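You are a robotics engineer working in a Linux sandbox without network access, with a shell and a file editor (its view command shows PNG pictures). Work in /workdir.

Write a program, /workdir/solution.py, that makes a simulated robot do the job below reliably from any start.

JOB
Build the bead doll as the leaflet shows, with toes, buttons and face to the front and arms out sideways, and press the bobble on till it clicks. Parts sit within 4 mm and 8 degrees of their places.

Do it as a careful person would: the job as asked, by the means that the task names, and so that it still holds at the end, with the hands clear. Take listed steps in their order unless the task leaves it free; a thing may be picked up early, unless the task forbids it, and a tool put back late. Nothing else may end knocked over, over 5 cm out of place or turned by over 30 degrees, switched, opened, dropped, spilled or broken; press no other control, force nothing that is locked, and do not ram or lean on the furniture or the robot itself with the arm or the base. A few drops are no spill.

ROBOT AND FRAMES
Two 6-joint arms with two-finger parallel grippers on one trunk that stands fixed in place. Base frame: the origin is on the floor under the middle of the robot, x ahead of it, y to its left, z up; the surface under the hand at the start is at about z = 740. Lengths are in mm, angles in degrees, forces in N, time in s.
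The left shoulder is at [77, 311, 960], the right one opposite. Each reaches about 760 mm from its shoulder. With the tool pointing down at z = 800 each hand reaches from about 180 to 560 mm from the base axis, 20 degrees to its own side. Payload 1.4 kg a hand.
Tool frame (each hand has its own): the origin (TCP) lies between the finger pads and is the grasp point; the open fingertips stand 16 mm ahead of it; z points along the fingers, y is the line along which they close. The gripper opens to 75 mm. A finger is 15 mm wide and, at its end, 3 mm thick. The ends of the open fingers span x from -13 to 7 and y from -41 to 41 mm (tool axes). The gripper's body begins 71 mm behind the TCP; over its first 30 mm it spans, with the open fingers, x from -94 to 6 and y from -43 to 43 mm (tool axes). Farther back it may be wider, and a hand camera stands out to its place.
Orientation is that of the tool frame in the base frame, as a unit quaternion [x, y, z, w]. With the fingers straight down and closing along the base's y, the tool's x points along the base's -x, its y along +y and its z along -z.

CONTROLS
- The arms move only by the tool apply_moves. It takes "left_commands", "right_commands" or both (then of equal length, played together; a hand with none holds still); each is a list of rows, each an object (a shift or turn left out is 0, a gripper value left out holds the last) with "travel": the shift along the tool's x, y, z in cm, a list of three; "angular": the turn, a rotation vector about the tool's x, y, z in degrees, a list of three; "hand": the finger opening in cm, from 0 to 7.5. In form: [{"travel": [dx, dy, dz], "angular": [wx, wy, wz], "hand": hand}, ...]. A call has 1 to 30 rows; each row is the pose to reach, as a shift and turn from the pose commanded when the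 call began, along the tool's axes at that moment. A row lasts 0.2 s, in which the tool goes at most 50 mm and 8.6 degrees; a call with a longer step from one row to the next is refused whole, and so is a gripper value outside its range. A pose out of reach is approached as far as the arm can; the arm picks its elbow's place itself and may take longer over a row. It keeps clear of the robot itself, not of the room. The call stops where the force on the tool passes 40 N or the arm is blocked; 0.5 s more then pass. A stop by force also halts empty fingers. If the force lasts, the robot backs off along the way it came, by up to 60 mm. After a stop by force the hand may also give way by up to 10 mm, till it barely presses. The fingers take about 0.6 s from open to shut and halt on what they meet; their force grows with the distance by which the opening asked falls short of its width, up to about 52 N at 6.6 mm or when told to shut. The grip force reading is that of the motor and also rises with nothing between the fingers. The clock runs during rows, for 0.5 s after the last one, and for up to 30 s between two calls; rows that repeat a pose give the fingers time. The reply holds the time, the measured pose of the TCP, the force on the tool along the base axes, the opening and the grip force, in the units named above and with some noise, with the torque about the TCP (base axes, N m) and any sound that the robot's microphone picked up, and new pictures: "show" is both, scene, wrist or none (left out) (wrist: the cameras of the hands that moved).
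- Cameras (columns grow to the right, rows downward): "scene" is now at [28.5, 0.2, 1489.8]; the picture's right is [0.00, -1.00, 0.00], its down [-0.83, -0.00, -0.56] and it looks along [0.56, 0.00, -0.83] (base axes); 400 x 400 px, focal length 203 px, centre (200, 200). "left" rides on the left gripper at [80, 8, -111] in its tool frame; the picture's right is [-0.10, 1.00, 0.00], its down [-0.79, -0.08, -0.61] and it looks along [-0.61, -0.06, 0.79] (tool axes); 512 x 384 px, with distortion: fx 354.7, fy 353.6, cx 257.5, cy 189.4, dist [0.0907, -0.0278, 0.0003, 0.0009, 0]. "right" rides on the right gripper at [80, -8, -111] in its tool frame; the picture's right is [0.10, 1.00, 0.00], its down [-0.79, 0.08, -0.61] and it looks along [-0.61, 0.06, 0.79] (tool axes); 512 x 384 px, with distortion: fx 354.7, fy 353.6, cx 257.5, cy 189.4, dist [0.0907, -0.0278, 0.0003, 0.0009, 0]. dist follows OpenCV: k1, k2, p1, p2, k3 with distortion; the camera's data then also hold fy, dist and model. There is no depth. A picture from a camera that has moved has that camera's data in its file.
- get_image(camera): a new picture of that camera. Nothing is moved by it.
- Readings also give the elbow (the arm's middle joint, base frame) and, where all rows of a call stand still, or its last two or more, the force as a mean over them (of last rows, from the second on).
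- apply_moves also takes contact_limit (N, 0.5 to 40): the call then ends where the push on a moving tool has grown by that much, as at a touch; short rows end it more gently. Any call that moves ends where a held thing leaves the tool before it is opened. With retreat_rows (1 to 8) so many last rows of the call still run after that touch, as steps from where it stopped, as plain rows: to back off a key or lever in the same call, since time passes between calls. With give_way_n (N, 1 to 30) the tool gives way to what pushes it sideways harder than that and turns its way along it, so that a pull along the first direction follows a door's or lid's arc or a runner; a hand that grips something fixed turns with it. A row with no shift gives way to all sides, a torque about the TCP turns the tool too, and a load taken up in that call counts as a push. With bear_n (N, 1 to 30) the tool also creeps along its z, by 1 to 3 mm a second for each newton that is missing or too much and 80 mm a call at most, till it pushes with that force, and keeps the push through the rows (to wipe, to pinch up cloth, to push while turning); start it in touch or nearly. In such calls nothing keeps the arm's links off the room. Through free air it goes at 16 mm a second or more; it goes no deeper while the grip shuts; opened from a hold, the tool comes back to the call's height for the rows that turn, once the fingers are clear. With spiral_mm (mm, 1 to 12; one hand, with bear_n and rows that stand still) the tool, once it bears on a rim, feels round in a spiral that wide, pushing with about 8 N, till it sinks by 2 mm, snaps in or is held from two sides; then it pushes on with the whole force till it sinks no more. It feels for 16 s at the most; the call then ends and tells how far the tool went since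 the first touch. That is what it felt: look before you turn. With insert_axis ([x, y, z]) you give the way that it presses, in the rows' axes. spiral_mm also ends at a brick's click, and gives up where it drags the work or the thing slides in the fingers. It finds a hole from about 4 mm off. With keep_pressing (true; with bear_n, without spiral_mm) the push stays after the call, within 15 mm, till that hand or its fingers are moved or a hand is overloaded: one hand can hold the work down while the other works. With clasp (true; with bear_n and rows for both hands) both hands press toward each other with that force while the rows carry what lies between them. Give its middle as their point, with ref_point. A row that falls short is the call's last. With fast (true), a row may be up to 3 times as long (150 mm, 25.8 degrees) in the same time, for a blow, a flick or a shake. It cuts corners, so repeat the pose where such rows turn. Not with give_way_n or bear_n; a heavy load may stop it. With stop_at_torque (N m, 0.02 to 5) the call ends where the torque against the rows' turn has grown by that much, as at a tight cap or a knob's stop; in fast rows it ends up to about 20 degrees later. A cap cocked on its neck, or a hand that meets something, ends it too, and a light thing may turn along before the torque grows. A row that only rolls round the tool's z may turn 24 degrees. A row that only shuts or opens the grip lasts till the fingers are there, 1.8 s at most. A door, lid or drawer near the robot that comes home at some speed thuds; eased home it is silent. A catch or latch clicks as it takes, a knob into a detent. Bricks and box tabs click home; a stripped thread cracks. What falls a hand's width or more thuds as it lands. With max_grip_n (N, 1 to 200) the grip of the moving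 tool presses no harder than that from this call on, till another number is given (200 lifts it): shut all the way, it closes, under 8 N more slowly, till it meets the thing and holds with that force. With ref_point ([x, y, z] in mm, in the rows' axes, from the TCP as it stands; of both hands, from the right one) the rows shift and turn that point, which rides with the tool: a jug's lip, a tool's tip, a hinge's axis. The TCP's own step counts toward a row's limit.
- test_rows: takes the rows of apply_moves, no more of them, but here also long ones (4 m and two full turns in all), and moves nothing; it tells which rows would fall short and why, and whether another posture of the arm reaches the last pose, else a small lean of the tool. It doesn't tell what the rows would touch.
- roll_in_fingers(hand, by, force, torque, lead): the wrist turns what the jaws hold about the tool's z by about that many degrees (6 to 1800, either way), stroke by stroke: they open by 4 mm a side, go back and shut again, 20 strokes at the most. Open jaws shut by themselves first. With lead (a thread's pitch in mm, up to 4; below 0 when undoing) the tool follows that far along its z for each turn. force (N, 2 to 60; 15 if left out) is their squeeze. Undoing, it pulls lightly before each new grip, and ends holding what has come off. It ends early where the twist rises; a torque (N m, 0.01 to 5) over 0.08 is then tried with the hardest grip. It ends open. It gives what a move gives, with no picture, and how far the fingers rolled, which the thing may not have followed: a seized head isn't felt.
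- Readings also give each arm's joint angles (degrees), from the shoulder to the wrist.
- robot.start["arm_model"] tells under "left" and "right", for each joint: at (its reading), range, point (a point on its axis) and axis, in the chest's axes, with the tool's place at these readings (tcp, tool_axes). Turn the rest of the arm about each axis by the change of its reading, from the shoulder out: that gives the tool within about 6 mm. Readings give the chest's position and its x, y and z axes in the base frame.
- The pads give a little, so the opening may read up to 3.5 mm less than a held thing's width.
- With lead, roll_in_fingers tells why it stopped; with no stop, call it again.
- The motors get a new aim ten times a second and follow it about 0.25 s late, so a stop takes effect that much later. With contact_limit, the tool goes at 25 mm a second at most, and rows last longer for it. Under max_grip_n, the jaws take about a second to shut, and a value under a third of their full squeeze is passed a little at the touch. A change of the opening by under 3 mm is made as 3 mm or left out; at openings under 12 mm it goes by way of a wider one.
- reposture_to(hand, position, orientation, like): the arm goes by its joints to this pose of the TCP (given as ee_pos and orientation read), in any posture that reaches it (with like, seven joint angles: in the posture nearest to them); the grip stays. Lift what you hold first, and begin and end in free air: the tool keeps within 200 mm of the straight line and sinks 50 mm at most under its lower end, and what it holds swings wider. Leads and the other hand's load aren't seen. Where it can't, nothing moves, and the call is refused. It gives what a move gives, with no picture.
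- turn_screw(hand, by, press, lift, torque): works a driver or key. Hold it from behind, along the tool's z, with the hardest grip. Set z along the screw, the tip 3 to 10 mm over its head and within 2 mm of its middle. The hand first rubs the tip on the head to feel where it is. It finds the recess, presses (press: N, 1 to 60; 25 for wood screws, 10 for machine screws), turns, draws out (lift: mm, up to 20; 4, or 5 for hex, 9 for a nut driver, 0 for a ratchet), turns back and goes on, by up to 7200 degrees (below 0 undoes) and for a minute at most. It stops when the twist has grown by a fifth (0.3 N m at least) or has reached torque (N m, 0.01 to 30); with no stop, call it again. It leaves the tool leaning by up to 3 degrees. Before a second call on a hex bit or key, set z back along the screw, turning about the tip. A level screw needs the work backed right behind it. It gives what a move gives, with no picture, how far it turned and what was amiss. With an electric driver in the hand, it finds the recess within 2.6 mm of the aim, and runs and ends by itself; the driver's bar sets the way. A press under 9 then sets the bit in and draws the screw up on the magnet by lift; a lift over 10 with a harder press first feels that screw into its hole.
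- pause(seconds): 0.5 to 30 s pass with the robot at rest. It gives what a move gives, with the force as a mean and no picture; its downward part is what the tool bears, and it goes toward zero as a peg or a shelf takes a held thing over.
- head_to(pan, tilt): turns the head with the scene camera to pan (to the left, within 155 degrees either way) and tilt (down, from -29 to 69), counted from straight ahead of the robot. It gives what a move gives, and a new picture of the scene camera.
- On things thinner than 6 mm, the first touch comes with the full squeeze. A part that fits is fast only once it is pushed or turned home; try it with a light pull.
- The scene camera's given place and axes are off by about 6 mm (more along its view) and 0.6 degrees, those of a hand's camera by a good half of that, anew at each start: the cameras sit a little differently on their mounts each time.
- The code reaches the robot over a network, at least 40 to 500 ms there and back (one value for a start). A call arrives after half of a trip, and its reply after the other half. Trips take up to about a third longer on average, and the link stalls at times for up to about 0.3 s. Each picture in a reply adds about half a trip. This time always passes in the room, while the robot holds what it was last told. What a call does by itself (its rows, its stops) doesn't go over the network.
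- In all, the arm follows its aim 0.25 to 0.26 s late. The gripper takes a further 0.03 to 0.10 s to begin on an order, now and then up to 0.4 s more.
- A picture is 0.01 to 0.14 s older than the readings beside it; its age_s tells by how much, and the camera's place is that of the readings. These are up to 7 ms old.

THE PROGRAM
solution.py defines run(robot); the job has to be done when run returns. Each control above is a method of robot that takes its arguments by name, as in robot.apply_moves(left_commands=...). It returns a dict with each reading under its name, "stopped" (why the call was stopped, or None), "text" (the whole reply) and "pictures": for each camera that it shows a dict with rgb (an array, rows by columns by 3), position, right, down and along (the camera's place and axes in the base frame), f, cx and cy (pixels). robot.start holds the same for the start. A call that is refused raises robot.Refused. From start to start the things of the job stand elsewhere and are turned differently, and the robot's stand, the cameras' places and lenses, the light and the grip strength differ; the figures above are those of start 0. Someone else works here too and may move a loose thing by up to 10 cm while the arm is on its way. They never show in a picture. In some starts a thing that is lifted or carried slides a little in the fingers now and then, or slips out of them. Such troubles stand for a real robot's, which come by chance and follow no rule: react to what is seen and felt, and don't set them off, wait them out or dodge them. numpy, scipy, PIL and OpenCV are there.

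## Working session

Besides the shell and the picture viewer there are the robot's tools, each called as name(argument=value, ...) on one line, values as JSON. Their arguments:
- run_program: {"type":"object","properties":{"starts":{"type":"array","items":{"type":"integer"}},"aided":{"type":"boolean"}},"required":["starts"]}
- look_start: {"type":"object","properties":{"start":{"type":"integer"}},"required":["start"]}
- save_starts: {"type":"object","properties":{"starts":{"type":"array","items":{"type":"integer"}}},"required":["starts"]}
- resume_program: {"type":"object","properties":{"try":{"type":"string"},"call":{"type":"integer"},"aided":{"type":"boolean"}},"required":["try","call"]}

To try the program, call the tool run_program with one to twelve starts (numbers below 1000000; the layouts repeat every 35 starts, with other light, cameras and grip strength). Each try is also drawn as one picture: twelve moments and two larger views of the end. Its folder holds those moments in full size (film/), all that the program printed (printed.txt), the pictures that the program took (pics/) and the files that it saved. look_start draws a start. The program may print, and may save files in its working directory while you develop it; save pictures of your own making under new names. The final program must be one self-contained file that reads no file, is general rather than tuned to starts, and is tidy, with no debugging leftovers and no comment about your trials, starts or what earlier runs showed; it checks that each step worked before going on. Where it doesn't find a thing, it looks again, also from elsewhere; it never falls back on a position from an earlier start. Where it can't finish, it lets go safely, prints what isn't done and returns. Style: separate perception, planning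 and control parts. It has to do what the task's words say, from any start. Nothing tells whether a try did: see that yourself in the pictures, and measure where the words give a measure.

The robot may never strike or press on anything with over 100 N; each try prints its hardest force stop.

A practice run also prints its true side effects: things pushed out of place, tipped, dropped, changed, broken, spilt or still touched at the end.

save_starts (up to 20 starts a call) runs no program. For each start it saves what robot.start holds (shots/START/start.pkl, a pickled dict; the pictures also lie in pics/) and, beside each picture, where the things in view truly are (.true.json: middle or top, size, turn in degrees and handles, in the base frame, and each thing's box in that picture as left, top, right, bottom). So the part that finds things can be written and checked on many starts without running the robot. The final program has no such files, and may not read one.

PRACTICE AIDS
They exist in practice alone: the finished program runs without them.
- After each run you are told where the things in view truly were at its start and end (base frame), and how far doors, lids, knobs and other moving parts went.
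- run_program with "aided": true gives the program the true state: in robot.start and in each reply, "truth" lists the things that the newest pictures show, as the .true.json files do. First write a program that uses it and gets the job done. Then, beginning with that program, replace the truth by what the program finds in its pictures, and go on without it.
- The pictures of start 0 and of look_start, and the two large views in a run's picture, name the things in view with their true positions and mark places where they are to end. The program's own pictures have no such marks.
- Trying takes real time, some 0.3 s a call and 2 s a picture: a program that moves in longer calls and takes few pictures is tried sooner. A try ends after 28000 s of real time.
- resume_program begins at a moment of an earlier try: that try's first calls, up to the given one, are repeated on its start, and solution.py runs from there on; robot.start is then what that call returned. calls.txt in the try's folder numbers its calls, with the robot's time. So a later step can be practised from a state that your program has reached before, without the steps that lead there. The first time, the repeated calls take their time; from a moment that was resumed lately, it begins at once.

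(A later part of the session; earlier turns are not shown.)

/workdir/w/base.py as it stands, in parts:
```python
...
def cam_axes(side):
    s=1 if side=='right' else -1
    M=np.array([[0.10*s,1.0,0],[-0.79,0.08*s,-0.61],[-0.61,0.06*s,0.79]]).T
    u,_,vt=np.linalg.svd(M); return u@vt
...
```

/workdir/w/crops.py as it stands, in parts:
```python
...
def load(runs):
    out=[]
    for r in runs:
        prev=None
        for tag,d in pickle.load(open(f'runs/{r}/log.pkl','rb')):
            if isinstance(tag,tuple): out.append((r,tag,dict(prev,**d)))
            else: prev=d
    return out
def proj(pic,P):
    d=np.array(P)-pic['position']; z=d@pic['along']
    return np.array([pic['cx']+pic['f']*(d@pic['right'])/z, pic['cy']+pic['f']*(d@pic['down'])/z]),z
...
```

View /workdir/w/a.png

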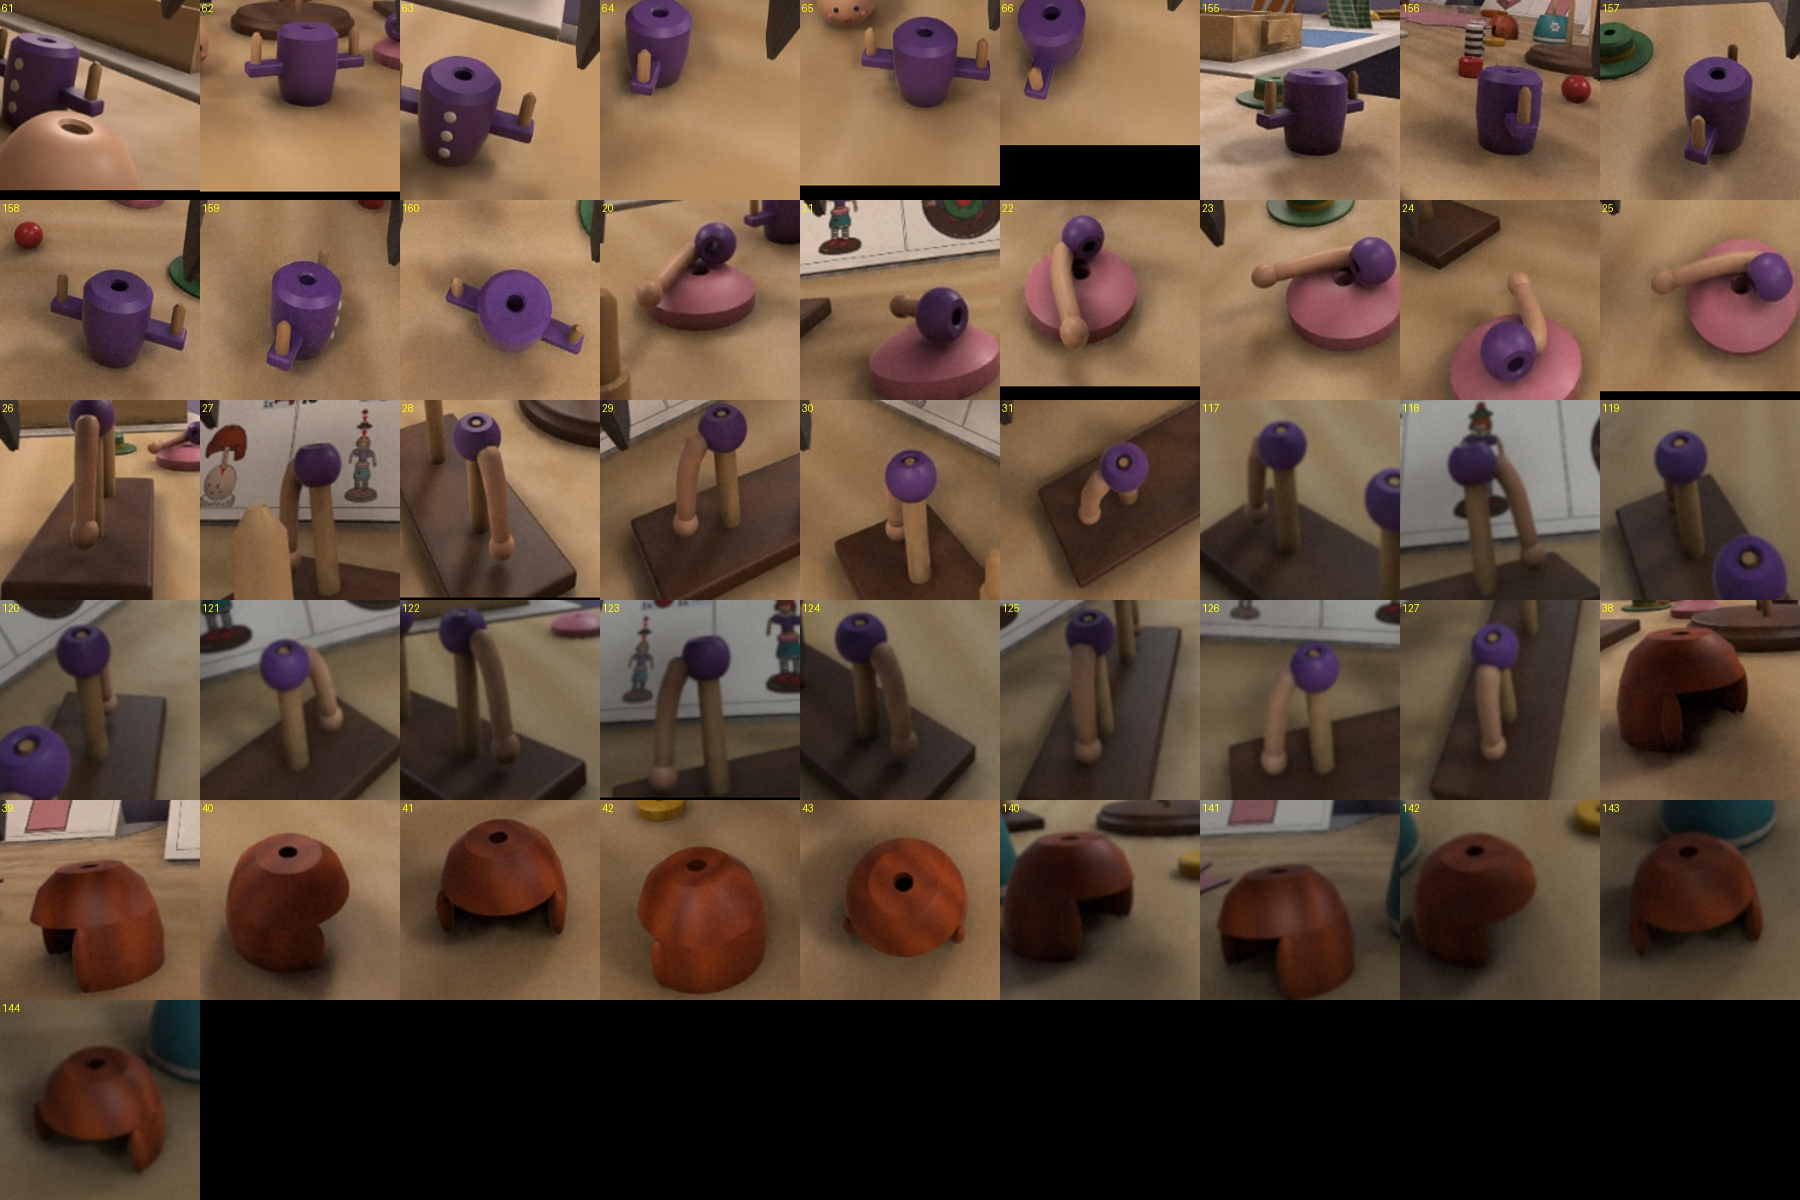

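View /workdir/w/b.png

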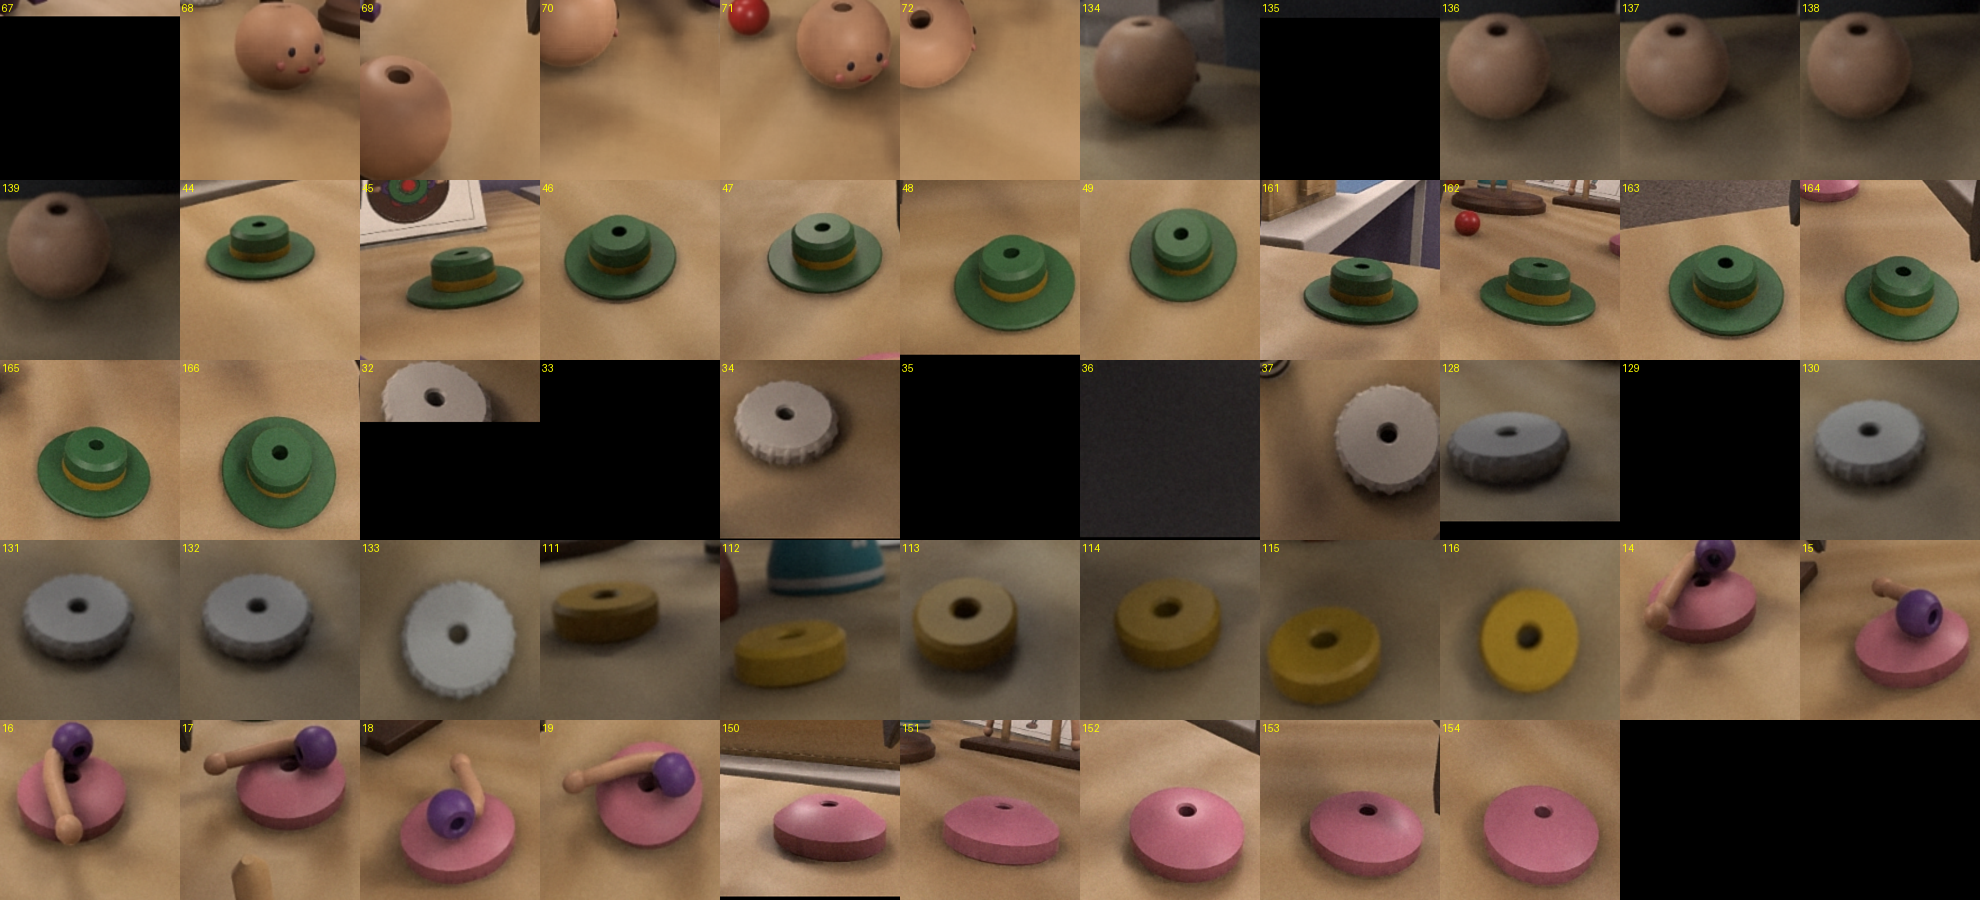

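```bash
cd /workdir; python3 -c "import torch" 2>&1 | tail -1; python3 -c "import numba" 2>&1 | tail -1; python3 -c "import matplotlib; print(matplotlib.__version__)" 2>&1 | tail -1; pip list 2>/dev/null | head -60; which gcc cc
python3 - <<'E'
import sys; sys.path.insert(0,'w')
from crops import *
D=load(['008_start33','008_start6'])
def crop(i,name,S=440,k=0.62,off=(0,0)):
    r,tag,d=D[i]; pic=list(d['pictures'].values())[0]
    t=[t for t in d['truth'] if t['name']==tag[0] and np.linalg.norm(np.array(t['centre'])-tag[1])<20][0]
    (cx,cy),z=proj(pic,t['centre']); h0=max(t['size'])*0.55*354/z+22
    cx-=off[0]*h0; cy-=off[1]*h0; h=h0*k
    return Image.fromarray(pic['rgb']).crop((int(cx-h),int(cy-h),int(cx+h),int(cy+h))).rotate(180).resize((S,S),Image.LANCZOS)
ims=[crop(0,'',k=0.85),crop(62,'',off=(0.05,-0.35)),crop(63,'',off=(-0.25,0.1)),crop(68,'',off=(0.1,-0.45)),crop(39,'',k=.75,off=(0,0.25)),crop(38,'',k=.75,off=(-0.1,-0.1)),crop(123,'',k=.8,off=(0,0.1)),crop(6,'',off=(-0.15,-0.4))]
W=Image.new('RGB',(1760,880))
for i,im in enumerate(ims): W.paste(im,(i%4*440,i//4*440))
W.save('w/a.png')
E
```

```text
ModuleNotFoundError: No module named 'torch'
ModuleNotFoundError: No module named 'numba'
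ModuleNotFoundError: No module named 'matplotlib'which: no gcc in (/usr/local/sbin:/usr/local/bin:/usr/sbin:/usr/bin:/sbin:/bin)
which: no cc in (/usr/local/sbin:/usr/local/bin:/usr/sbin:/usr/bin:/sbin:/bin)
```

View /workdir/w/a.png

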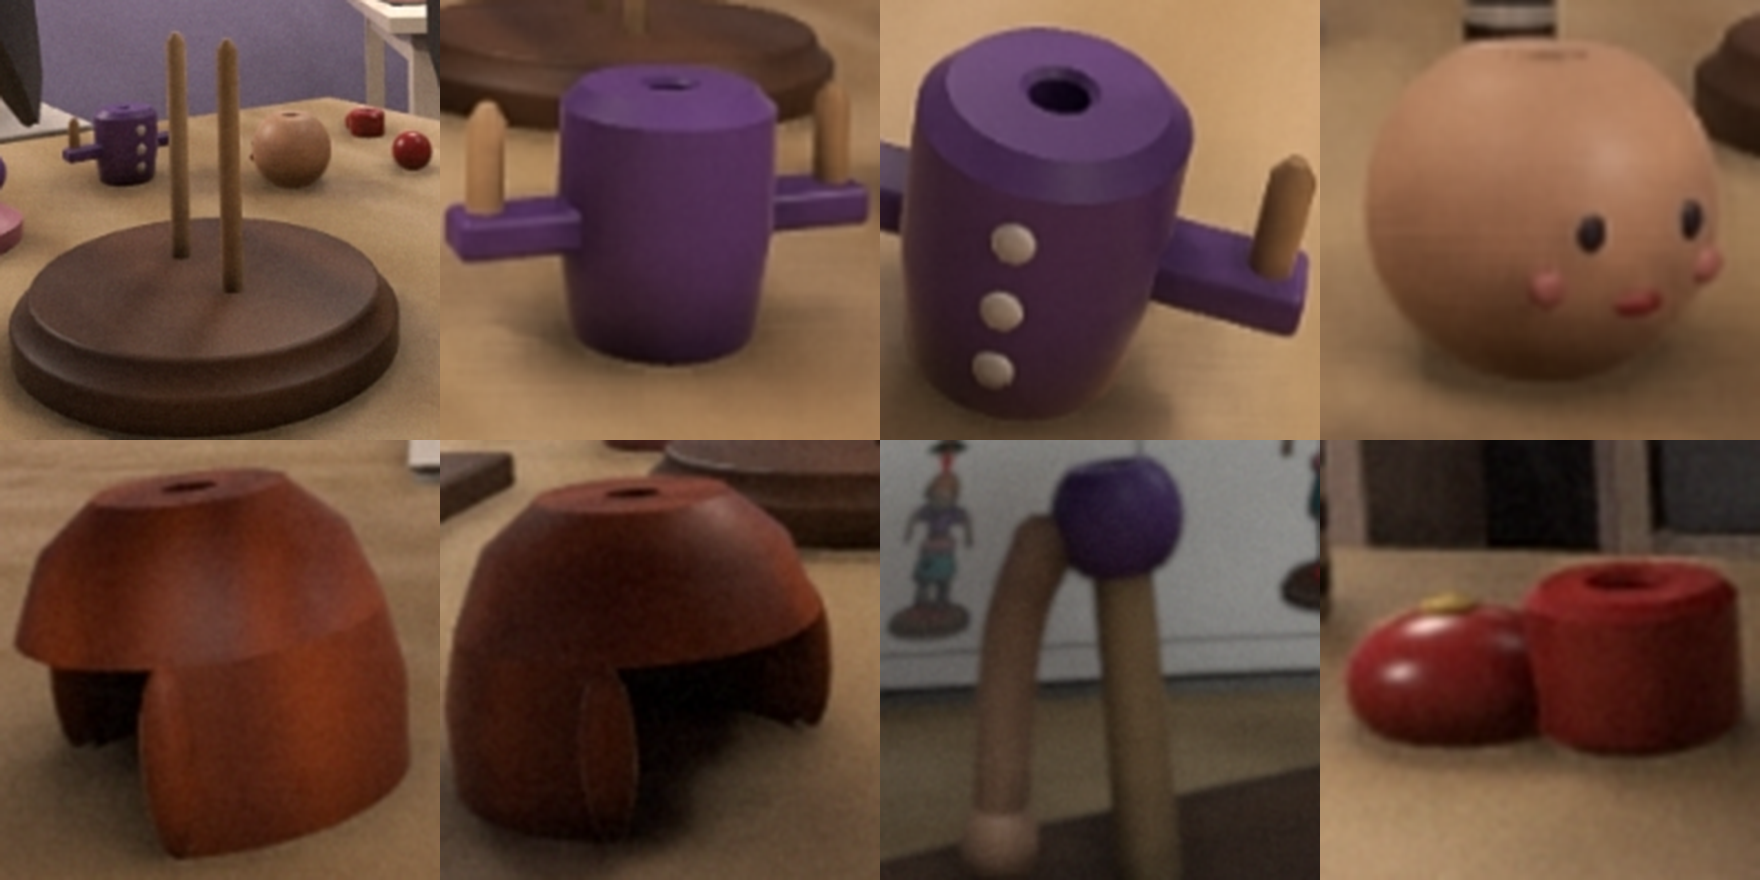

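```bash
cd /workdir; cat > w/col.py <<'E'
import json,pickle,numpy as np,cv2
from collections import defaultdict
def table_colour(rgb):
    f=cv2.blur(rgb.astype(np.float32),(5,5))[::4,::4].reshape(-1,3)+1
    u,v=np.log(f[:,0]/f[:,1]),np.log(f[:,2]/f[:,1])
    m=(u>-0.05)&(u<0.55)&(v<-0.15)&(v>-0.8)&(f[:,1]>60)
    return np.median(f[m],0),m.mean()
if __name__=='__main__':
  np.set_printoptions(precision=2,suppress=True,linewidth=200)
  S=defaultdict(list); T=[]
  for s in range(35):
    st=pickle.load(open(f'shots/{s}/start.pkl','rb'))
    for c in ('left','right','scene'):
        rgb=st['pictures'][c]['rgb']; t,fr=table_colour(rgb); T.append(np.r_[t,np.log(t[0]/t[1]),np.log(t[2]/t[1]),fr])
        if c=='scene': continue
        for th in json.load(open(f'shots/{s}/pics/000_{c}.true.json'))['things']:
            if 'box' not in th: continue
            l,tp,r,b=th['box']
            if l<0 or tp<0 or r>511 or b>383 or min(r-l,b-tp)<10: continue
            w,h=r-l,b-tp
            px=rgb[tp+h//4:b-h//4,l+w//4:r-w//4].reshape(-1,3).astype(float)+1
            S[th['name']].append(np.median(px,0)/t)
  T=np.array(T); print(T.min(0),np.median(T,0),T.max(0))
  for k,v in S.items():
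    v=np.array(v); u=np.c_[np.log(v[:,0]/v[:,1]),np.log(v[:,2]/v[:,1]),np.log(v.mean(1))]
    print(f'{k:26s}',len(v),np.median(v,0),np.percentile(u,10,axis=0),np.median(u,0),np.percentile(u,90,axis=0))
  for s in range(0,35,7):
    st=pickle.load(open(f'shots/{s}/start.pkl','rb'))
    for c in ('left','right','scene'): print({k:v for k,v in st['pictures'][c].items() if k in('f','fy','cx','cy','dist')})
E
python3 w/col.py
```

```text
[105.24  83.16  64.12   0.15  -0.41   0.08] [140.96 113.38  82.58   0.22  -0.31   0.42] [201.04 163.44 120.7    0.29  -0.2    0.63]
doll shoe                  86 [0.79 0.3  0.38] [ 0.8   0.15 -0.82] [ 0.95  0.22 -0.72] [ 1.08  0.26 -0.55]
doll wig                   28 [0.73 0.39 0.3 ] [ 0.57 -0.38 -0.99] [ 0.6  -0.26 -0.77] [ 0.65 -0.16 -0.6 ]
pink kit box right lid wing 2 [1.06 0.9  1.3 ] [0.16 0.36 0.08] [0.16 0.36 0.08] [0.16 0.36 0.08]
doll plinth                57 [0.44 0.37 0.38] [-0.02 -0.03 -1.15] [ 0.13  0.07 -0.94] [ 0.22  0.16 -0.55]
striped doll stocking      68 [0.76 0.82 1.01] [-0.12  0.12 -0.44] [-0.09  0.19 -0.15] [-0.05  0.22  0.05]
doll flounce               45 [1.1  0.82 1.27] [ 0.25  0.41 -0.11] [0.29 0.43 0.06] [0.31 0.45 0.18]
doll bodice                36 [0.52 0.44 0.99] [ 0.16  0.72 -0.7 ] [ 0.19  0.83 -0.43] [ 0.23  0.95 -0.29]
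doll arm                   82 [0.66 0.58 0.69] [ 0.08  0.01 -0.66] [ 0.12  0.14 -0.43] [ 0.21  0.54 -0.27]
doll ruff                  21 [1.16 1.32 1.73] [-0.15  0.24  0.11] [-0.14  0.26  0.34] [-0.13  0.27  0.44]
doll head                  42 [1.08 0.99 1.05] [ 0.06  0.03 -0.1 ] [0.08 0.06 0.04] [0.11 0.08 0.14]
doll hat                   46 [0.38 0.6  0.47] [-0.56 -0.29 -0.88] [-0.43 -0.22 -0.72] [-0.32 -0.13 -0.59]
hat bobble                 52 [0.85 0.32 0.39] [ 0.92  0.14 -0.87] [ 0.99  0.21 -0.66] [ 1.05  0.25 -0.51]
doll skirt                 18 [0.58 0.69 0.8 ] [-0.87  0.04 -0.65] [-0.24  0.18 -0.4 ] [ 0.04  0.31 -0.2 ]
doll sash                  26 [1.06 0.96 0.39] [ 0.07 -0.98 -0.39] [ 0.1  -0.89 -0.23] [ 0.11 -0.75 -0.1 ]
arm rest                   8 [0.4  0.35 0.37] [ 0.06 -0.01 -1.16] [ 0.16  0.04 -0.99] [ 0.2   0.15 -0.73]
{'f': 354.7, 'cx': 257.5, 'cy': 189.4, 'fy': 353.6, 'dist': array([ 0.09, -0.03,  0.  ,  0.  ,  0.  ])}
{'f': 354.7, 'cx': 257.5, 'cy': 189.4, 'fy': 353.6, 'dist': array([ 0.09, -0.03,  0.  ,  0.  ,  0.  ])}
{'f': 203.4, 'cx': 200.0, 'cy': 200.0}
{'f': 354.7, 'cx': 257.5, 'cy': 189.4, 'fy': 353.6, 'dist': array([ 0.09, -0.03,  0.  ,  0.  ,  0.  ])}
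{'f': 354.7, 'cx': 257.5, 'cy': 189.4, 'fy': 353.6, 'dist': array([ 0.09, -0.03,  0.  ,  0.  ,  0.  ])}
{'f': 152.8, 'cx': 200.0, 'cy': 200.0}
{'f': 354.7, 'cx': 257.5, 'cy': 189.4, 'fy': 353.6, 'dist': array([ 0.09, -0.03,  0.  ,  0.  ,  0.  ])}
{'f': 354.7, 'cx': 257.5, 'cy': 189.4, 'fy': 353.6, 'dist': array([ 0.09, -0.03,  0.  ,  0.  ,  0.  ])}
{'f': 206.6, 'cx': 200.0, 'cy': 200.0}
{'f': 354.7, 'cx': 257.5, 'cy': 189.4, 'fy': 353.6, 'dist': array([ 0.09, -0.03,  0.  ,  0.  ,  0.  ])}
{'f': 354.7, 'cx': 257.5, 'cy': 189.4, 'fy': 353.6, 'dist': array([ 0.09, -0.03,  0.  ,  0.  ,  0.  ])}
{'f': 167.3, 'cx': 200.0, 'cy': 200.0}
{'f': 354.7, 'cx': 257.5, 'cy': 189.4, 'fy': 353.6, 'dist': array([ 0.09, -0.03,  0.  ,  0.  ,  0.  ])}
{'f': 354.7, 'cx': 257.5, 'cy': 189.4, 'fy': 353.6, 'dist': array([ 0.09, -0.03,  0.  ,  0.  ,  0.  ])}
{'f': 188.9, 'cx': 200.0, 'cy': 200.0}
```

```bash
cd /workdir; cat > w/vis.py <<'E'
import numpy as np, cv2
from scipy.spatial import ConvexHull
from scipy.spatial.transform import Rotation as Rot
def rv(v): return cv2.Rodrigues(np.radians(np.asarray(v,float)))[0]
# colour: log(r/g), log(b/g), log(brightness) relative to the table top, and their spreads
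PAINT={'red':(0.97,0.22,-0.7,0.25,0.15,0.6),'auburn':(0.62,-0.26,-0.8,0.17,0.2,0.6),'walnut':(0.15,0.05,-1.05,0.14,0.15,0.4),
'white':(-0.14,0.26,0.1,0.07,0.09,0.5),'pink':(0.31,0.43,-0.05,0.1,0.1,0.45),'purple':(0.19,0.85,-0.55,0.15,0.2,0.55),
'skin':(0.09,0.05,-0.1,0.07,0.09,0.45),'green':(-0.5,-0.22,-0.75,0.22,0.18,0.5),'teal':(-1.1,0.35,-0.65,0.45,0.12,0.5),
'yellow':(0.1,-0.9,-0.35,0.1,0.35,0.5),'beech':(0.03,-0.08,-0.25,0.08,0.13,0.45),'black':(-0.1,0.25,-1.4,0.18,0.2,0.5),
'hole':(0.2,0.1,-1.6,0.9,0.9,0.7),'rose':(0.4,0.28,-0.2,0.15,0.12,0.5)}
NAMES=list(PAINT); PT=np.array([PAINT[k] for k in NAMES],np.float32)
def lathe(profile,at=(0,0,0),n=32,arc=None):
    a=np.linspace(0,2*np.pi,n,endpoint=False) if arc is None else np.radians(np.linspace(*arc,n))
    return np.concatenate([np.c_[r*np.cos(a),r*np.sin(a),np.full(n,z)] for r,z in profile])+at
def ball(r,at,lo=-0.99,hi=0.99,n=24,m=11):
    t=np.linspace(np.arcsin(lo),np.arcsin(hi),m)
    return lathe(zip(np.cos(t),np.sin(t)),n=n)*r+at
def dot(r,at): return ball(r,at,n=10,m=5)
def box(lo,hi): return np.array([[x,y,z] for x in (lo[0],hi[0]) for y in (lo[1],hi[1]) for z in (lo[2],hi[2])],float)
def peg(r,z0,z1,x,tl=4.,tr=1.): return lathe([(r,z0),(r,z1-tl),(tr,z1)],(x,0,0),16)
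def hole(r,z): return lathe([(r,z-0.5),(r,z+0.1)],n=16)
def limb(a,b,r): return np.r_[ball(r,a,n=12,m=7),ball(r,b,n=12,m=7)]
def polar(r,a,z): return (r*np.sin(np.radians(a)),-r*np.cos(np.radians(a)),z)
PAR={
'plinth':dict(r0=55,z0=9.5,r1=50.5,z1=17,r2=49,z2=18,px=13,pr=3,pz=85,tl=4,tr=1.2),
'shoe':dict(r=11,z0=13,r1=9.5,h=15,tx=9.5,ty=13,tz=7,tc=-17,tzc=7,hr=4,dy=-16,dz=13.3,dr=2.7),
'stocking':dict(r=9,r2=9.3,h=36,c=1,s0=3.5,sp=8,sw=4,hr=4),
'skirt':dict(r0=29,z0=6,r1=20.5,h=45,r2=19,h2=46,b0=3,b1=7,pr=3,top=175,fz=25,fr=25,fd=4.5,fp=2.2),
'flounce':dict(r0=26,z0=7,r1=20,z1=11,r2=8,h=15,hr=4),
'sash':dict(r=15,z0=7.5,r1=13.5,h=9,hr=4),
'bodice':dict(r0=13,r1=15.5,z1=14,r2=16,z2=31,r3=12,h=36,bx=31.5,by=4.5,b0=15,b1=20,px=27.5,pr=2.7,pz=36,u0=9,up=8.5,ur=2,uy=15,hr=4),
'arm':dict(r=10,lo=-0.85,hi=0.85,x0=10.5,z0=-4,x1=16.5,z1=-15,x2=21,z2=-38,lr=4.5,hx=21.5,hz=-40,hs=5.5,hr=4),
'ruff':dict(r0=19.5,r=21,z0=4,r1=19.5,h=8,hr=4),
'head':dict(r=19,zc=16.5,h=33,ea=19,ez=17,er=18.7,ka=31,kz=11,kr=18.3,mz=9,mr=17.2,hr=4),
'wig':dict(r0=23.5,z0=16,r1=19.5,z1=27,r2=11.5,h=34,rb=23.5,a=25,lx=21,ly=-10,lz=9,lr=3.3,lh=9,hr=4),
'hat':dict(r0=28,z0=2,z1=4,rc=16,zc=13.5,r2=13,h=16,rb=16.4,b0=3.5,b1=8,hr=4),
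'bobble':dict(r=10.3,zc=8),
'rest':dict(x=65,y=25,h=8,px=25,pr=4.5,pz=50),
}
def build(k,P=None):
    class p: pass
    for a,b in (P or PAR[k]).items(): setattr(p,a,b)
    if k=='plinth': return [('walnut',lathe([(p.r0,0),(p.r0,p.z0)],n=48)),('walnut',lathe([(p.r1,p.z0),(p.r1,p.z1),(p.r2,p.z2)],n=48))]+[('beech',peg(p.pr,p.z2,p.pz,s*p.px,p.tl,p.tr)) for s in (-1,1)]
    if k=='shoe': return [('red',lathe([(p.r,0),(p.r,p.z0),(p.r1,p.h)])),('red',ball((p.tx,p.ty,p.tz),(0,p.tc,p.tzc))),('hole',hole(p.hr,p.h)),('yellow',dot((p.dr,p.dr,1.5),(0,p.dy,p.dz)))]
    if k=='stocking': return [('white',lathe([(p.r,0),(p.r,p.h-p.c),(p.r-p.c,p.h)],n=24)),('hole',hole(p.hr,p.h))]+[('black',lathe([(p.r2,p.s0+i*p.sp),(p.r2,p.s0+i*p.sp+p.sw)],n=24)) for i in range(4)]
    if k=='skirt': return [('teal',lathe([(p.r0,0),(p.r0,p.z0),(p.r1,p.h),(p.r2,p.h2)])),('beech',peg(p.pr,p.h2,p.top,0)),('white',lathe([(p.r0+.3,p.b0),(p.r0+.3,p.b1)]))]+[('white',dot((p.fp,1.2,p.fp),(p.fd*np.sin(a),-p.fr+0.22*p.fd*np.cos(a),p.fz+p.fd*np.cos(a)))) for a in np.arange(6)*np.pi/3+np.pi/6]
    if k=='flounce': return [('pink',lathe([(p.r0,0),(p.r0,p.z0),(p.r1,p.z1),(p.r2,p.h)])),('hole',hole(p.hr,p.h))]
    if k=='sash': return [('yellow',lathe([(p.r,0),(p.r,p.z0),(p.r1,p.h)])),('hole',hole(p.hr,p.h))]
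    if k=='bodice': return [('purple',lathe([(p.r0,0),(p.r1,p.z1),(p.r2,p.z2),(p.r3,p.h)])),('purple',box((-p.bx,-p.by,p.b0),(p.bx,p.by,p.b1))),('hole',hole(p.hr,p.h))]+[('beech',peg(p.pr,p.b1,p.pz,s*p.px,3)) for s in (-1,1)]+[('white',dot(p.ur,(0,-p.uy+(1 if i==0 else 0),p.u0+i*p.up))) for i in range(3)]
    if k=='arm': return [('purple',ball(p.r,(0,0,0),p.lo,p.hi)),('skin',limb((p.x0,0,p.z0),(p.x1,0,p.z1),p.lr)),('skin',limb((p.x1,0,p.z1),(p.x2,0,p.z2),p.lr)),('skin',ball(p.hs,(p.hx,0,p.hz),n=16,m=7))]
    if k=='ruff': return [('white',lathe([(p.r0,0),(p.r,p.z0),(p.r1,p.h)])),('hole',hole(p.hr,p.h))]
    if k=='head': return [('skin',ball(p.r,(0,0,p.zc),max(-.99,-p.zc/p.r),min(.99,(p.h-p.zc)/p.r),32,13)),('hole',hole(p.hr,p.h))]+[('black',dot((1.7,1.3,2.2),polar(p.er,s*p.ea,p.ez))) for s in (-1,1)]+[('rose',dot(1.9,polar(p.kr,s*p.ka,p.kz))) for s in (-1,1)]+[('red',dot((3,1.2,1.3),(0,-p.mr,p.mz)))]
    if k=='wig': return [('auburn',lathe([(p.r0,p.z0),(p.r1,p.z1),(p.r2,p.h)])),('auburn',lathe([(p.rb,0),(p.r0,p.z0)],arc=(-p.a,180+p.a),n=22)),('hole',hole(p.hr,p.h))]+[('auburn',ball((p.lr,p.lr,p.lh),(s*p.lx,p.ly,p.lz),n=12,m=7)) for s in (-1,1)]
    if k=='hat': return [('green',lathe([(p.r0,0),(p.r0,p.z0),(p.rc,p.z1)])),('green',lathe([(p.rc,p.z0),(p.rc,p.zc),(p.r2,p.h)])),('yellow',lathe([(p.rb,p.b0),(p.rb,p.b1)])),('hole',hole(p.hr,p.h))]
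    if k=='bobble': return [('red',ball(p.r,(0,0,p.zc),-p.zc/p.r,0.995,32,13))]
    if k=='rest': return [('walnut',box((-p.x,-p.y,0),(p.x,p.y,p.h)))]+[('beech',lathe([(p.pr,p.h),(p.pr,p.pz)],(s*p.px,0,0),16)) for s in (-1,1)]
class Solid:
    def __init__(s,paint,verts):
        s.paint=NAMES.index(paint); s.verts=verts
        s.planes=np.unique(np.round(ConvexHull(verts).equations,4),axis=0).astype(np.float32)
        s.centre=(verts.min(0)+verts.max(0))/2; s.radius=np.linalg.norm(verts-s.centre,axis=1).max()
    def hit(s,o,d):
        """distance along the rays d from o, inf where they miss"""
        t=np.full(len(d),np.inf); c=s.centre-o; al=d@c
        near=np.flatnonzero(c@c-al*al<s.radius**2)
        if len(near):
            den=d[near].astype(np.float32)@s.planes[:,:3].T; num=-(s.planes[:,:3]@o+s.planes[:,3]).astype(np.float32)
            with np.errstate(divide='ignore',invalid='ignore'): q=num/den
            t0=np.where(den<0,q,0).max(1); t1=np.where(den>=0,q,np.inf).min(1)
            t[near]=np.where(t0<t1,t0,np.inf)
        return t
def finger(s,w):
    A=[(x,s*(w/2+y),z) for z,x0,x1,t in [(17,-7,2,2.5),(-20,-26,7,8),(-62,-62,11,26)] for x in (x0,x1) for y in (-0.5,t)]
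    B=[(x,s*(w/2+y),z) for z,x0,x1,t in [(-38,-40,8,12),(-58,-92,10,24),(-71,-94,11,26)] for x in (x0,x1) for y in (-0.5,t)]
    return [Solid('black',np.array(A,float)),Solid('black',np.array(B,float))]
def hand_model(w): return finger(1,w)+finger(-1,w)+[Solid('black',box((-94,-45,-101),(10,45,-66)))]
def make(k,P=None): return [Solid(c,v) for c,v in build(k,P)]
MODEL={k:make(k) for k in PAR}
class Body:
    def __init__(s,kind,R,p,solids=None): s.kind=kind; s.R=R; s.p=np.array(p,float); s.solids=solids or MODEL[kind]
def table_colour(rgb):
    f=cv2.blur(rgb.astype(np.float32),(5,5))[::4,::4].reshape(-1,3)+1
    u,v=np.log(f[:,0]/f[:,1]),np.log(f[:,2]/f[:,1])
    m=(u>0.08)&(u<0.42)&(v<-0.15)&(v>-0.55)&(f[:,1]>55)
    return np.median(f[m],0) if m.any() else np.array([140,113,82.]),m.mean()
def logcol(x):
    x=np.maximum(x,0)+0.03
    return np.stack([np.log(x[...,0]/x[...,1]),np.log(x[...,2]/x[...,1]),np.log(x.mean(-1))],-1)
def like(lc,pt):
    return np.exp(-0.25*(((lc-pt[...,:3])/pt[...,3:])**2).sum(-1))
MIX=np.array([[.3,.3,.3],[1,-1,0],[.5,.5,-1]],np.float32).T
class View:
    def __init__(s,pic,white=None):
        s.rgb=pic['rgb']; s.f=np.array([pic['f'],pic.get('fy',pic['f'])]); s.c=np.array([pic['cx'],pic['cy']])
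        s.dist=np.array(pic.get('dist',np.zeros(5)),float)
        s.R=Rot.from_matrix(np.c_[pic['right'],pic['down'],pic['along']]).as_matrix(); s.p=np.array(pic['position'],float)
        s.R0,s.p0=s.R.copy(),s.p.copy()
        s.white=table_colour(s.rgb)[0] if white is None else white
        s.h,s.w=s.rgb.shape[:2]
    @property
    def img(s): return cv2.GaussianBlur(s.rgb.astype(np.float32),(0,0),0.6)/s.white.astype(np.float32)
    def pix(s,X):
        z=np.maximum(X[...,2],1); x,y=X[...,0]/z,X[...,1]/z; r=np.minimum(x*x+y*y,1.6); k1,k2,p1,p2,_=s.dist
        g=1+k1*r+k2*r*r
        return np.stack([x*g+2*p1*x*y+p2*(r+2*x*x),y*g+p1*(r+2*y*y)+2*p2*x*y],-1)*s.f+s.c
    def project(s,P): return s.pix((P-s.p)@s.R)
    def rays(s,uv):
        K=np.array([[s.f[0],0,s.c[0]],[0,s.f[1],s.c[1]],[0,0,1]])
        x=cv2.undistortPoints(np.asarray(uv,float).reshape(-1,1,2),K,s.dist).reshape(-1,2)
        d=np.c_[x,np.ones(len(x))]@s.R.T
        return d/np.linalg.norm(d,axis=1)[:,None]
    def inside(s,uv,m=3): return (uv[...,0]>m)&(uv[...,0]<s.w-1-m)&(uv[...,1]>m)&(uv[...,1]<s.h-1-m)
def cast(view,bodies,uv):
    d=view.rays(uv); best=np.full(len(d),np.inf); who=np.full(len(d),-1); paint=who.copy()
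    for i,b in enumerate(bodies):
        o=(view.p-b.p)@b.R; dl=d@b.R
        for so in b.solids:
            t=so.hit(o,dl); m=t<best
            best[m]=t[m]; who[m]=i; paint[m]=so.paint
    return best,who,paint
def outline(view,body,bodies,step=3.):
    """visible edge points of body: solid no, vertex a, vertex b, fraction, normal, paint, paint outside"""
    rows=[]
    for k,so in enumerate(body.solids):
        X=(so.verts@body.R.T+body.p-view.p)@view.R
        if X[:,2].min()<15: continue
        uv=view.pix(X)
        if not view.inside(uv,-150).any(): continue
        a=cv2.convexHull((X[:,:2]/X[:,2:]).astype(np.float32)*350,returnPoints=False).ravel(); b=np.roll(a,-1)
        e=uv[b]-uv[a]; L=np.linalg.norm(e,axis=1)+1e-9; cum=np.r_[0,np.cumsum(L)]
        if cum[-1]<9: continue
        n=int(min(400,max(6,cum[-1]/step))); at=(np.arange(n)+.5)*cum[-1]/n; i=np.searchsorted(cum,at)-1
        f=(at-cum[i])/L[i]; za,zb=X[a[i],2],X[b[i],2]; f=f*za/(f*za+(1-f)*zb)
        rows.append(np.c_[np.full(n,k),a[i],b[i],f,e[i,1]/L[i],-e[i,0]/L[i],np.full(n,so.paint),so.verts[a[i]]*(1-f[:,None])+so.verts[b[i]]*f[:,None]])
    if not rows: return None
    r=np.concatenate(rows); W=r[:,7:10]@body.R.T+body.p; uv=view.project(W); m=view.inside(uv); r,uv,W=r[m],uv[m],W[m]
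    if not len(r): return None
    n=r[:,4:6]; N=len(r); me=bodies.index(body)
    t,who,paint=cast(view,bodies,np.r_[uv-0.6*n,uv+0.5*n,uv+2*n])
    dist=np.linalg.norm(W-view.p,axis=1)
    ok=(who[:N]==me)&(paint[:N]==r[:,6])&(paint[N:2*N]!=r[:,6])&(np.abs(t[:N]-dist)<12)&(t[N:2*N]>dist-4)&((who[2*N:]==me)|(t[2*N:]>dist-4))
    if not ok.any(): return None
    return dict(idx=r[ok,:4],n=n[ok],paint=r[ok,6].astype(int),X=r[ok,7:10],uv=uv[ok],out=paint[N:2*N][ok])
def responses(img,o,reach):
    """edge strength along each normal, at half-pixel offsets within reach"""
    k=np.arange(-2*reach-5,2*reach+6)/2; n=o['n']; tan=n[:,::-1]*[1,-1]
    pts=(o['uv'][:,None]+k[:,None]*n[:,None]).astype(np.float32)
    prof=sum(cv2.remap(img,pts+(j*tan[:,None]).astype(np.float32),None,cv2.INTER_LINEAR,borderMode=cv2.BORDER_REPLICATE) for j in (-1,0,1))/3
    K=len(k)-10; sl=lambda j: prof[:,5+j:5+j+K]
    inner,outer=(sl(-4)+sl(-3))/2,(sl(4)+sl(3))/2
    g=np.linalg.norm((sl(1)+sl(2)-sl(-1)-sl(-2))@MIX,axis=-1)/2
    pt=PT[o['paint']][:,None]; li,lo=like(logcol(inner),pt),like(logcol(outer),pt)
    return k[5:-5],g,li,lo
def edges(img,o,reach):
    k,g,li,lo=responses(img,o,reach)
    peak=np.zeros_like(g,bool); peak[:,1:-1]=(g[:,1:-1]>=g[:,:-2])&(g[:,1:-1]>g[:,2:])
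    sc=peak*np.sqrt(g)*(li+0.03)/(li+lo+0.06)*(li+0.15)*np.exp(-0.5*(k/reach)**2)
    j=np.clip(sc.argmax(1),1,len(k)-2); i=np.arange(len(j)); a,b,c=g[i,j-1],g[i,j],g[i,j+1]
    off=k[j]+0.25*np.clip((a-c)/np.minimum(a-2*b+c,-1e-6),-1,1)
    w=(sc[i,j]>0)*b*b/(b*b+0.06**2)*np.clip(li[i,j]*4,0,1)
    return o['uv']+off[:,None]*o['n'],w
E
cat > w/boot.py <<'E'
import pickle,sys,time,numpy as np,cv2
from vis import *
from crops import load
from scipy.optimize import least_squares
KIND={'doll plinth':'plinth','doll shoe':'shoe','striped doll stocking':'stocking','hat bobble':'bobble','arm rest':'rest'}
OFF={'shoe':(0,9.5),'arm':(-8.5,0)}
def body_of(t):
    k=KIND.get(t['name'],t['name'].replace('doll ',''))
    if k not in PAR or t.get('tilt',0)>5: return None
    R=rv([0,0,t['yaw']]); p=np.array([*t['centre'][:2],740.])+R@[*OFF.get(k,(0,0)),0]
    if k=='arm': p[2]=798.5
    return Body(k,R,p)
def tool_body(v,side,w=75):
    from base import CAMP,cam_axes
    R=v.R@cam_axes(side).T
    return Body('hand',R,v.p-R@CAMP[side],hand_model(w))
def fit_cam(v,bodies,side,reaches=(8,5,3,2),prior=(15,4)):
    img=v.img
    for reach in reaches:
        B=bodies+[tool_body(v,side)]; obs=[]
        for b in bodies:
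            if not v.inside(v.project(b.p[None]),-100)[0] or (b.p-v.p)@v.R[:,2]<20: continue
            o=outline(v,b,B)
            if o is None: continue
            o['to'],o['w']=edges(img,o,reach); o['body']=b; obs.append(o)
        if not obs: return [],0,0
        W=np.concatenate([o['X']@o['body'].R.T+o['body'].p for o in obs]); n,to,w=[np.concatenate([o[k] for o in obs]) for k in ('n','to','w')]
        R0,p0=v.R,v.p
        def res(x):
            R=rv(x[3:])@R0; p=p0+x[:3]
            return ((v.pix((W-p)@R)-to)*n).sum(1)
        x=np.zeros(6)
        for it in range(5):
            r=res(x); J=np.array([(res(x+e*1e-2)-r)/1e-2 for e in np.eye(6)]).T
            ww=w/(1+(r/(reach/4))**2)/(reach/2)**2*0.3
            Pm=np.diag([prior[0]**-2]*3+[prior[1]**-2]*3); H=J.T@(J*ww[:,None])
            x-=np.linalg.solve(H+Pm,J.T@(ww*r)+Pm@x)
        v.R=rv(x[3:])@R0; v.p=p0+x[:3]
    r=res(x); v.H=H
    return obs,(w*(np.abs(r)<1)).sum()/len(w),len(w)
def draw(v,bodies,side,sc=2):
    im=cv2.resize(v.rgb,None,fx=sc,fy=sc,interpolation=cv2.INTER_CUBIC); B=bodies+([tool_body(v,side)] if side else [])
    for b in B:
        o=outline(v,b,B)
        if o is None: continue
        for u in o['uv']: cv2.circle(im,tuple(np.round((u+.5)*sc-.5).astype(int)),1 if sc>2 else 0,(0,255,255),-1)
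    return im
def blobs(v):
    lc=logcol(cv2.GaussianBlur(v.img,(0,0),1)); out={}
    for c in ('red','auburn','pink','purple','green','teal','yellow'):
        m=(like(lc,PT[NAMES.index(c)])>0.3).astype(np.uint8); m=cv2.morphologyEx(cv2.morphologyEx(m,cv2.MORPH_OPEN,np.ones((3,3))),cv2.MORPH_CLOSE,np.ones((7,7)))
        n,lab,st,cen=cv2.connectedComponentsWithStats(m)
        out[c]=[(cen[i],st[i]) for i in range(1,n) if st[i,4]>30]
    return out
def coarse(v,bodies,side):
    bl=blobs(v); best=(0,None)
    cand=[]
    for b in bodies:
        c=NAMES[b.solids[0].paint]
        if c not in bl: continue
        V=np.concatenate([s.verts for s in b.solids if s.paint==b.solids[0].paint])@b.R.T+b.p; C=(V.min(0)+V.max(0))/2
        if (C-v.p)@v.R[:,2]<30: continue
        uv=v.project(V); area=cv2.contourArea(cv2.convexHull(uv.astype(np.float32))); u=v.project(C[None])[0]
        for cen,st in bl[c]:
            if 0.4<st[4]/area<1.6 and np.linalg.norm(cen-u)<110: cand.append((C,cen,cen-u,b))
    if not cand: return False
    D=np.array([c[2] for c in cand]); sup=[(np.linalg.norm(D-d,axis=1)<25).sum()-np.linalg.norm(d)/200 for d in D]
    d=D[np.argmax(sup)]; use=[c for c in cand if np.linalg.norm(c[2]-d)<30]
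    W=np.array([c[0] for c in use]); U=np.array([c[1] for c in use]); R0,p0=v.R,v.p
    f=lambda x: np.r_[((v.pix((W-p0-x[:3])@rv(x[3:])@R0)-U)/3).ravel(),x[:3]/8,x[3:]/3]
    x=least_squares(f,np.zeros(6),loss='soft_l1').x
    v.R=rv(x[3:])@R0; v.p=p0+x[:3]; return True
def dataset(runs):
    D=load(runs); out=[]
    th={}
    for r,tag,d in D:
        for t in d['truth']:
            key=(t['name'],round(t['centre'][0]),round(t['centre'][1])); L=th.setdefault(r,[])
            if not any(a['name']==t['name'] and np.linalg.norm(np.array(a['centre'])-t['centre'])<20 for a in L): L.append(t)
    B={r:[b for b in map(body_of,[t for t in L if 'size' in t]) if b] for r,L in th.items()}
    wh={}
    for r,tag,d in D:
        side,pic=list(d['pictures'].items())[0]; t,fr=table_colour(pic['rgb'])
        if fr>0.3: wh.setdefault((r,side),[]).append(t)
    for k,vv in wh.items(): vv=np.array(vv); print(k,np.percentile(vv[:,1],[5,50,95]),np.percentile(logcol(vv)[:,:2],[5,50,95],axis=0).T.ravel())
    for r,tag,d in D:
        side,pic=list(d['pictures'].items())[0]; v=View(pic,np.median(wh[r,side],0)); v.side=side; v.run=r; v.d=d; v.bodies=B[r]; v.tag=tag; out.append(v)
    return out
if __name__=='__main__':
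    np.set_printoptions(precision=2,suppress=True,linewidth=200)
    V=dataset(['008_start33','008_start6']); t0=time.time()
    for i,v in enumerate(V):
        ok=coarse(v,v.bodies,v.side); obs,v.q,v.n=fit_cam(v,v.bodies,v.side,(10,8,5,3,2))
        if i%4==0: print(i,v.side,ok,round(v.q,2),v.n,v.p-v.p0,np.degrees(Rot.from_matrix(v.R@v.R0.T).as_rotvec()))
    print(time.time()-t0)
    pickle.dump(V,open('w/V.pkl','wb'))
    cv2.imwrite('w/a.png',np.vstack([np.hstack([draw(V[i],V[i].bodies,V[i].side)[::-1,::-1,::-1] for i in row]) for row in ((0,62),(146,123))]))
E
python3 w/boot.py
```

```text
('008_start33', 'left') [ 96.92 115.96 132.66] [ 0.23  0.25  0.27 -0.37 -0.34 -0.3 ]
('008_start33', 'right') [112.01 125.46 146.9 ] [ 0.23  0.25  0.27 -0.37 -0.36 -0.32]
('008_start6', 'left') [ 86.02  98.72 117.07] [ 0.14  0.15  0.17 -0.29 -0.26 -0.22]
('008_start6', 'right') [115.95 126.44 140.12] [ 0.22  0.25  0.26 -0.33 -0.32 -0.27]
0 left True 0.45 899 [ 2.33  0.67 -4.79] [ 1.28  3.25 -0.73]
4 left True 0.46 652 [ 6.58  6.22 -3.16] [ 3.1   1.65 -0.92]
8 left True 0.46 230 [14.55 -1.09 -0.45] [ 5.33  0.82 -2.16]
12 left True 0.45 844 [ 2.24 -5.17  0.06] [-1.23  2.82 -1.02]
16 left True 0.41 659 [0.21 4.38 4.23] [3.54 1.52 0.12]
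20 left True 0.37 578 [ 9.27 -2.28 -6.3 ] [ 2.53  3.58 -1.81]
24 left True 0.42 426 [ 4.62  3.64 -0.8 ] [ 2.57  2.66 -0.77]
28 left True 0.51 762 [ 4.57 -0.3  -1.03] [ 1.94  3.13 -0.8 ]
32 left True 0.07 461 [-2.92 -1.37 -3.37] [-1.36 -2.64 15.32]
36 left True 0.33 725 [ 4.72 10.97 -3.96] [ 3.77  0.08 -0.92]
40 left True 0.37 768 [ 7.71 -3.8   3.46] [ 1.45  4.12 -0.97]
44 left True 0.45 296 [-1.1   4.53 -2.34] [2.52 2.28 0.41]
48 left True 0.64 206 [-8.91  8.19  0.5 ] [ 1.75  1.05 -2.29]
52 right True 0.2 697 [  6.31 -12.57   4.29] [-9.44  2.46  0.45]
56 right True 0.68 552 [  9.49 -11.92  -1.  ] [-3.17  3.38  1.13]
60 right True 0.51 195 [ 3.38 -3.46 15.97] [-7.98 -1.2   0.97]
64 right True 0.53 509 [  9.37 -18.98   3.  ] [-6.81  3.03  1.24]
68 right True 0.29 930 [  9.9  -16.9   -4.94] [-3.25  1.12  0.92]
72 right True 0.06 280 [-0.18 -4.44  0.68] [-3.55 -1.27 -2.05]
76 right True 0.11 596 [ 1.65 -8.04  9.23] [-6.86  3.35 -2.38]
80 left True 0.51 629 [10.83  8.07  5.37] [ 1.24 -0.25 -0.1 ]
84 left True 0.59 470 [  4.6  -11.28   0.55] [3.79 0.95 0.34]
88 left True 0.44 373 [ 2.19 -1.07 -2.  ] [ 2.94 -0.25  1.32]
92 left True 0.47 324 [ 9.1  -0.74 -6.83] [ 3.11 -0.91  0.25]
96 left True 0.37 580 [ 1.96 -7.33 -1.16] [ 3.22 -0.55 -0.24]
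100 left True 0.46 533 [-1.68 -5.44 -2.58] [ 3.78 -0.84  2.02]
104 left True 0.18 911 [ -8.77 -26.18   4.65] [ 3.36 -0.07  0.51]
108 left True 0.44 461 [ 2.75 -8.52 -0.64] [ 3.52 -0.36 -0.06]
112 left True 0.36 669 [ 8.18 -2.64 -0.21] [ 2.21 -0.17  0.77]
116 left True 0.26 621 [5.35 6.62 4.17] [-1.56  1.03 -2.28]
120 left True 0.51 303 [  1.53 -11.52  -2.81] [3.33 1.87 2.15]
124 left True 0.3 645 [-12.39  -3.98   5.56] [3.3  1.92 2.92]
128 left True 0.42 544 [-3.17 -7.42 -0.05] [ 1.38  3.12 -0.  ]
132 left True 0.46 222 [-0.41 -4.88  1.26] [2.71 2.17 0.39]
136 left True 0.6 171 [-17.42  -0.33  14.1 ] [ 5.98 -6.76  0.66]
140 left True 0.48 604 [ -0.79 -12.85   0.16] [0.79 3.35 0.31]
144 left True 0.51 329 [12.31 -0.98 -1.43] [1.49 2.5  1.27]
148 right True 0.46 689 [-11.23   6.99   4.02] [ 1.59 -0.69 -1.84]
152 right True 0.56 140 [-9.39  1.75  9.69] [ 1.16 -1.45  1.85]
156 right True 0.62 787 [-9.19 -5.58  6.9 ] [-0.52 -0.53 -1.07]
160 right True 0.5 368 [-6.39 10.32  2.14] [-0.01 -2.13 -2.61]
164 right True 0.34 427 [-5.81  6.48  6.55] [ 1.15 -0.99 -1.42]
168 right True 0.59 799 [-9.66 -3.44  7.11] [ 0.23 -0.66 -1.44]
172 right True 0.42 329 [1.68 2.58 2.13] [ 2.07  1.35 -2.02]
33.67971920967102
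```

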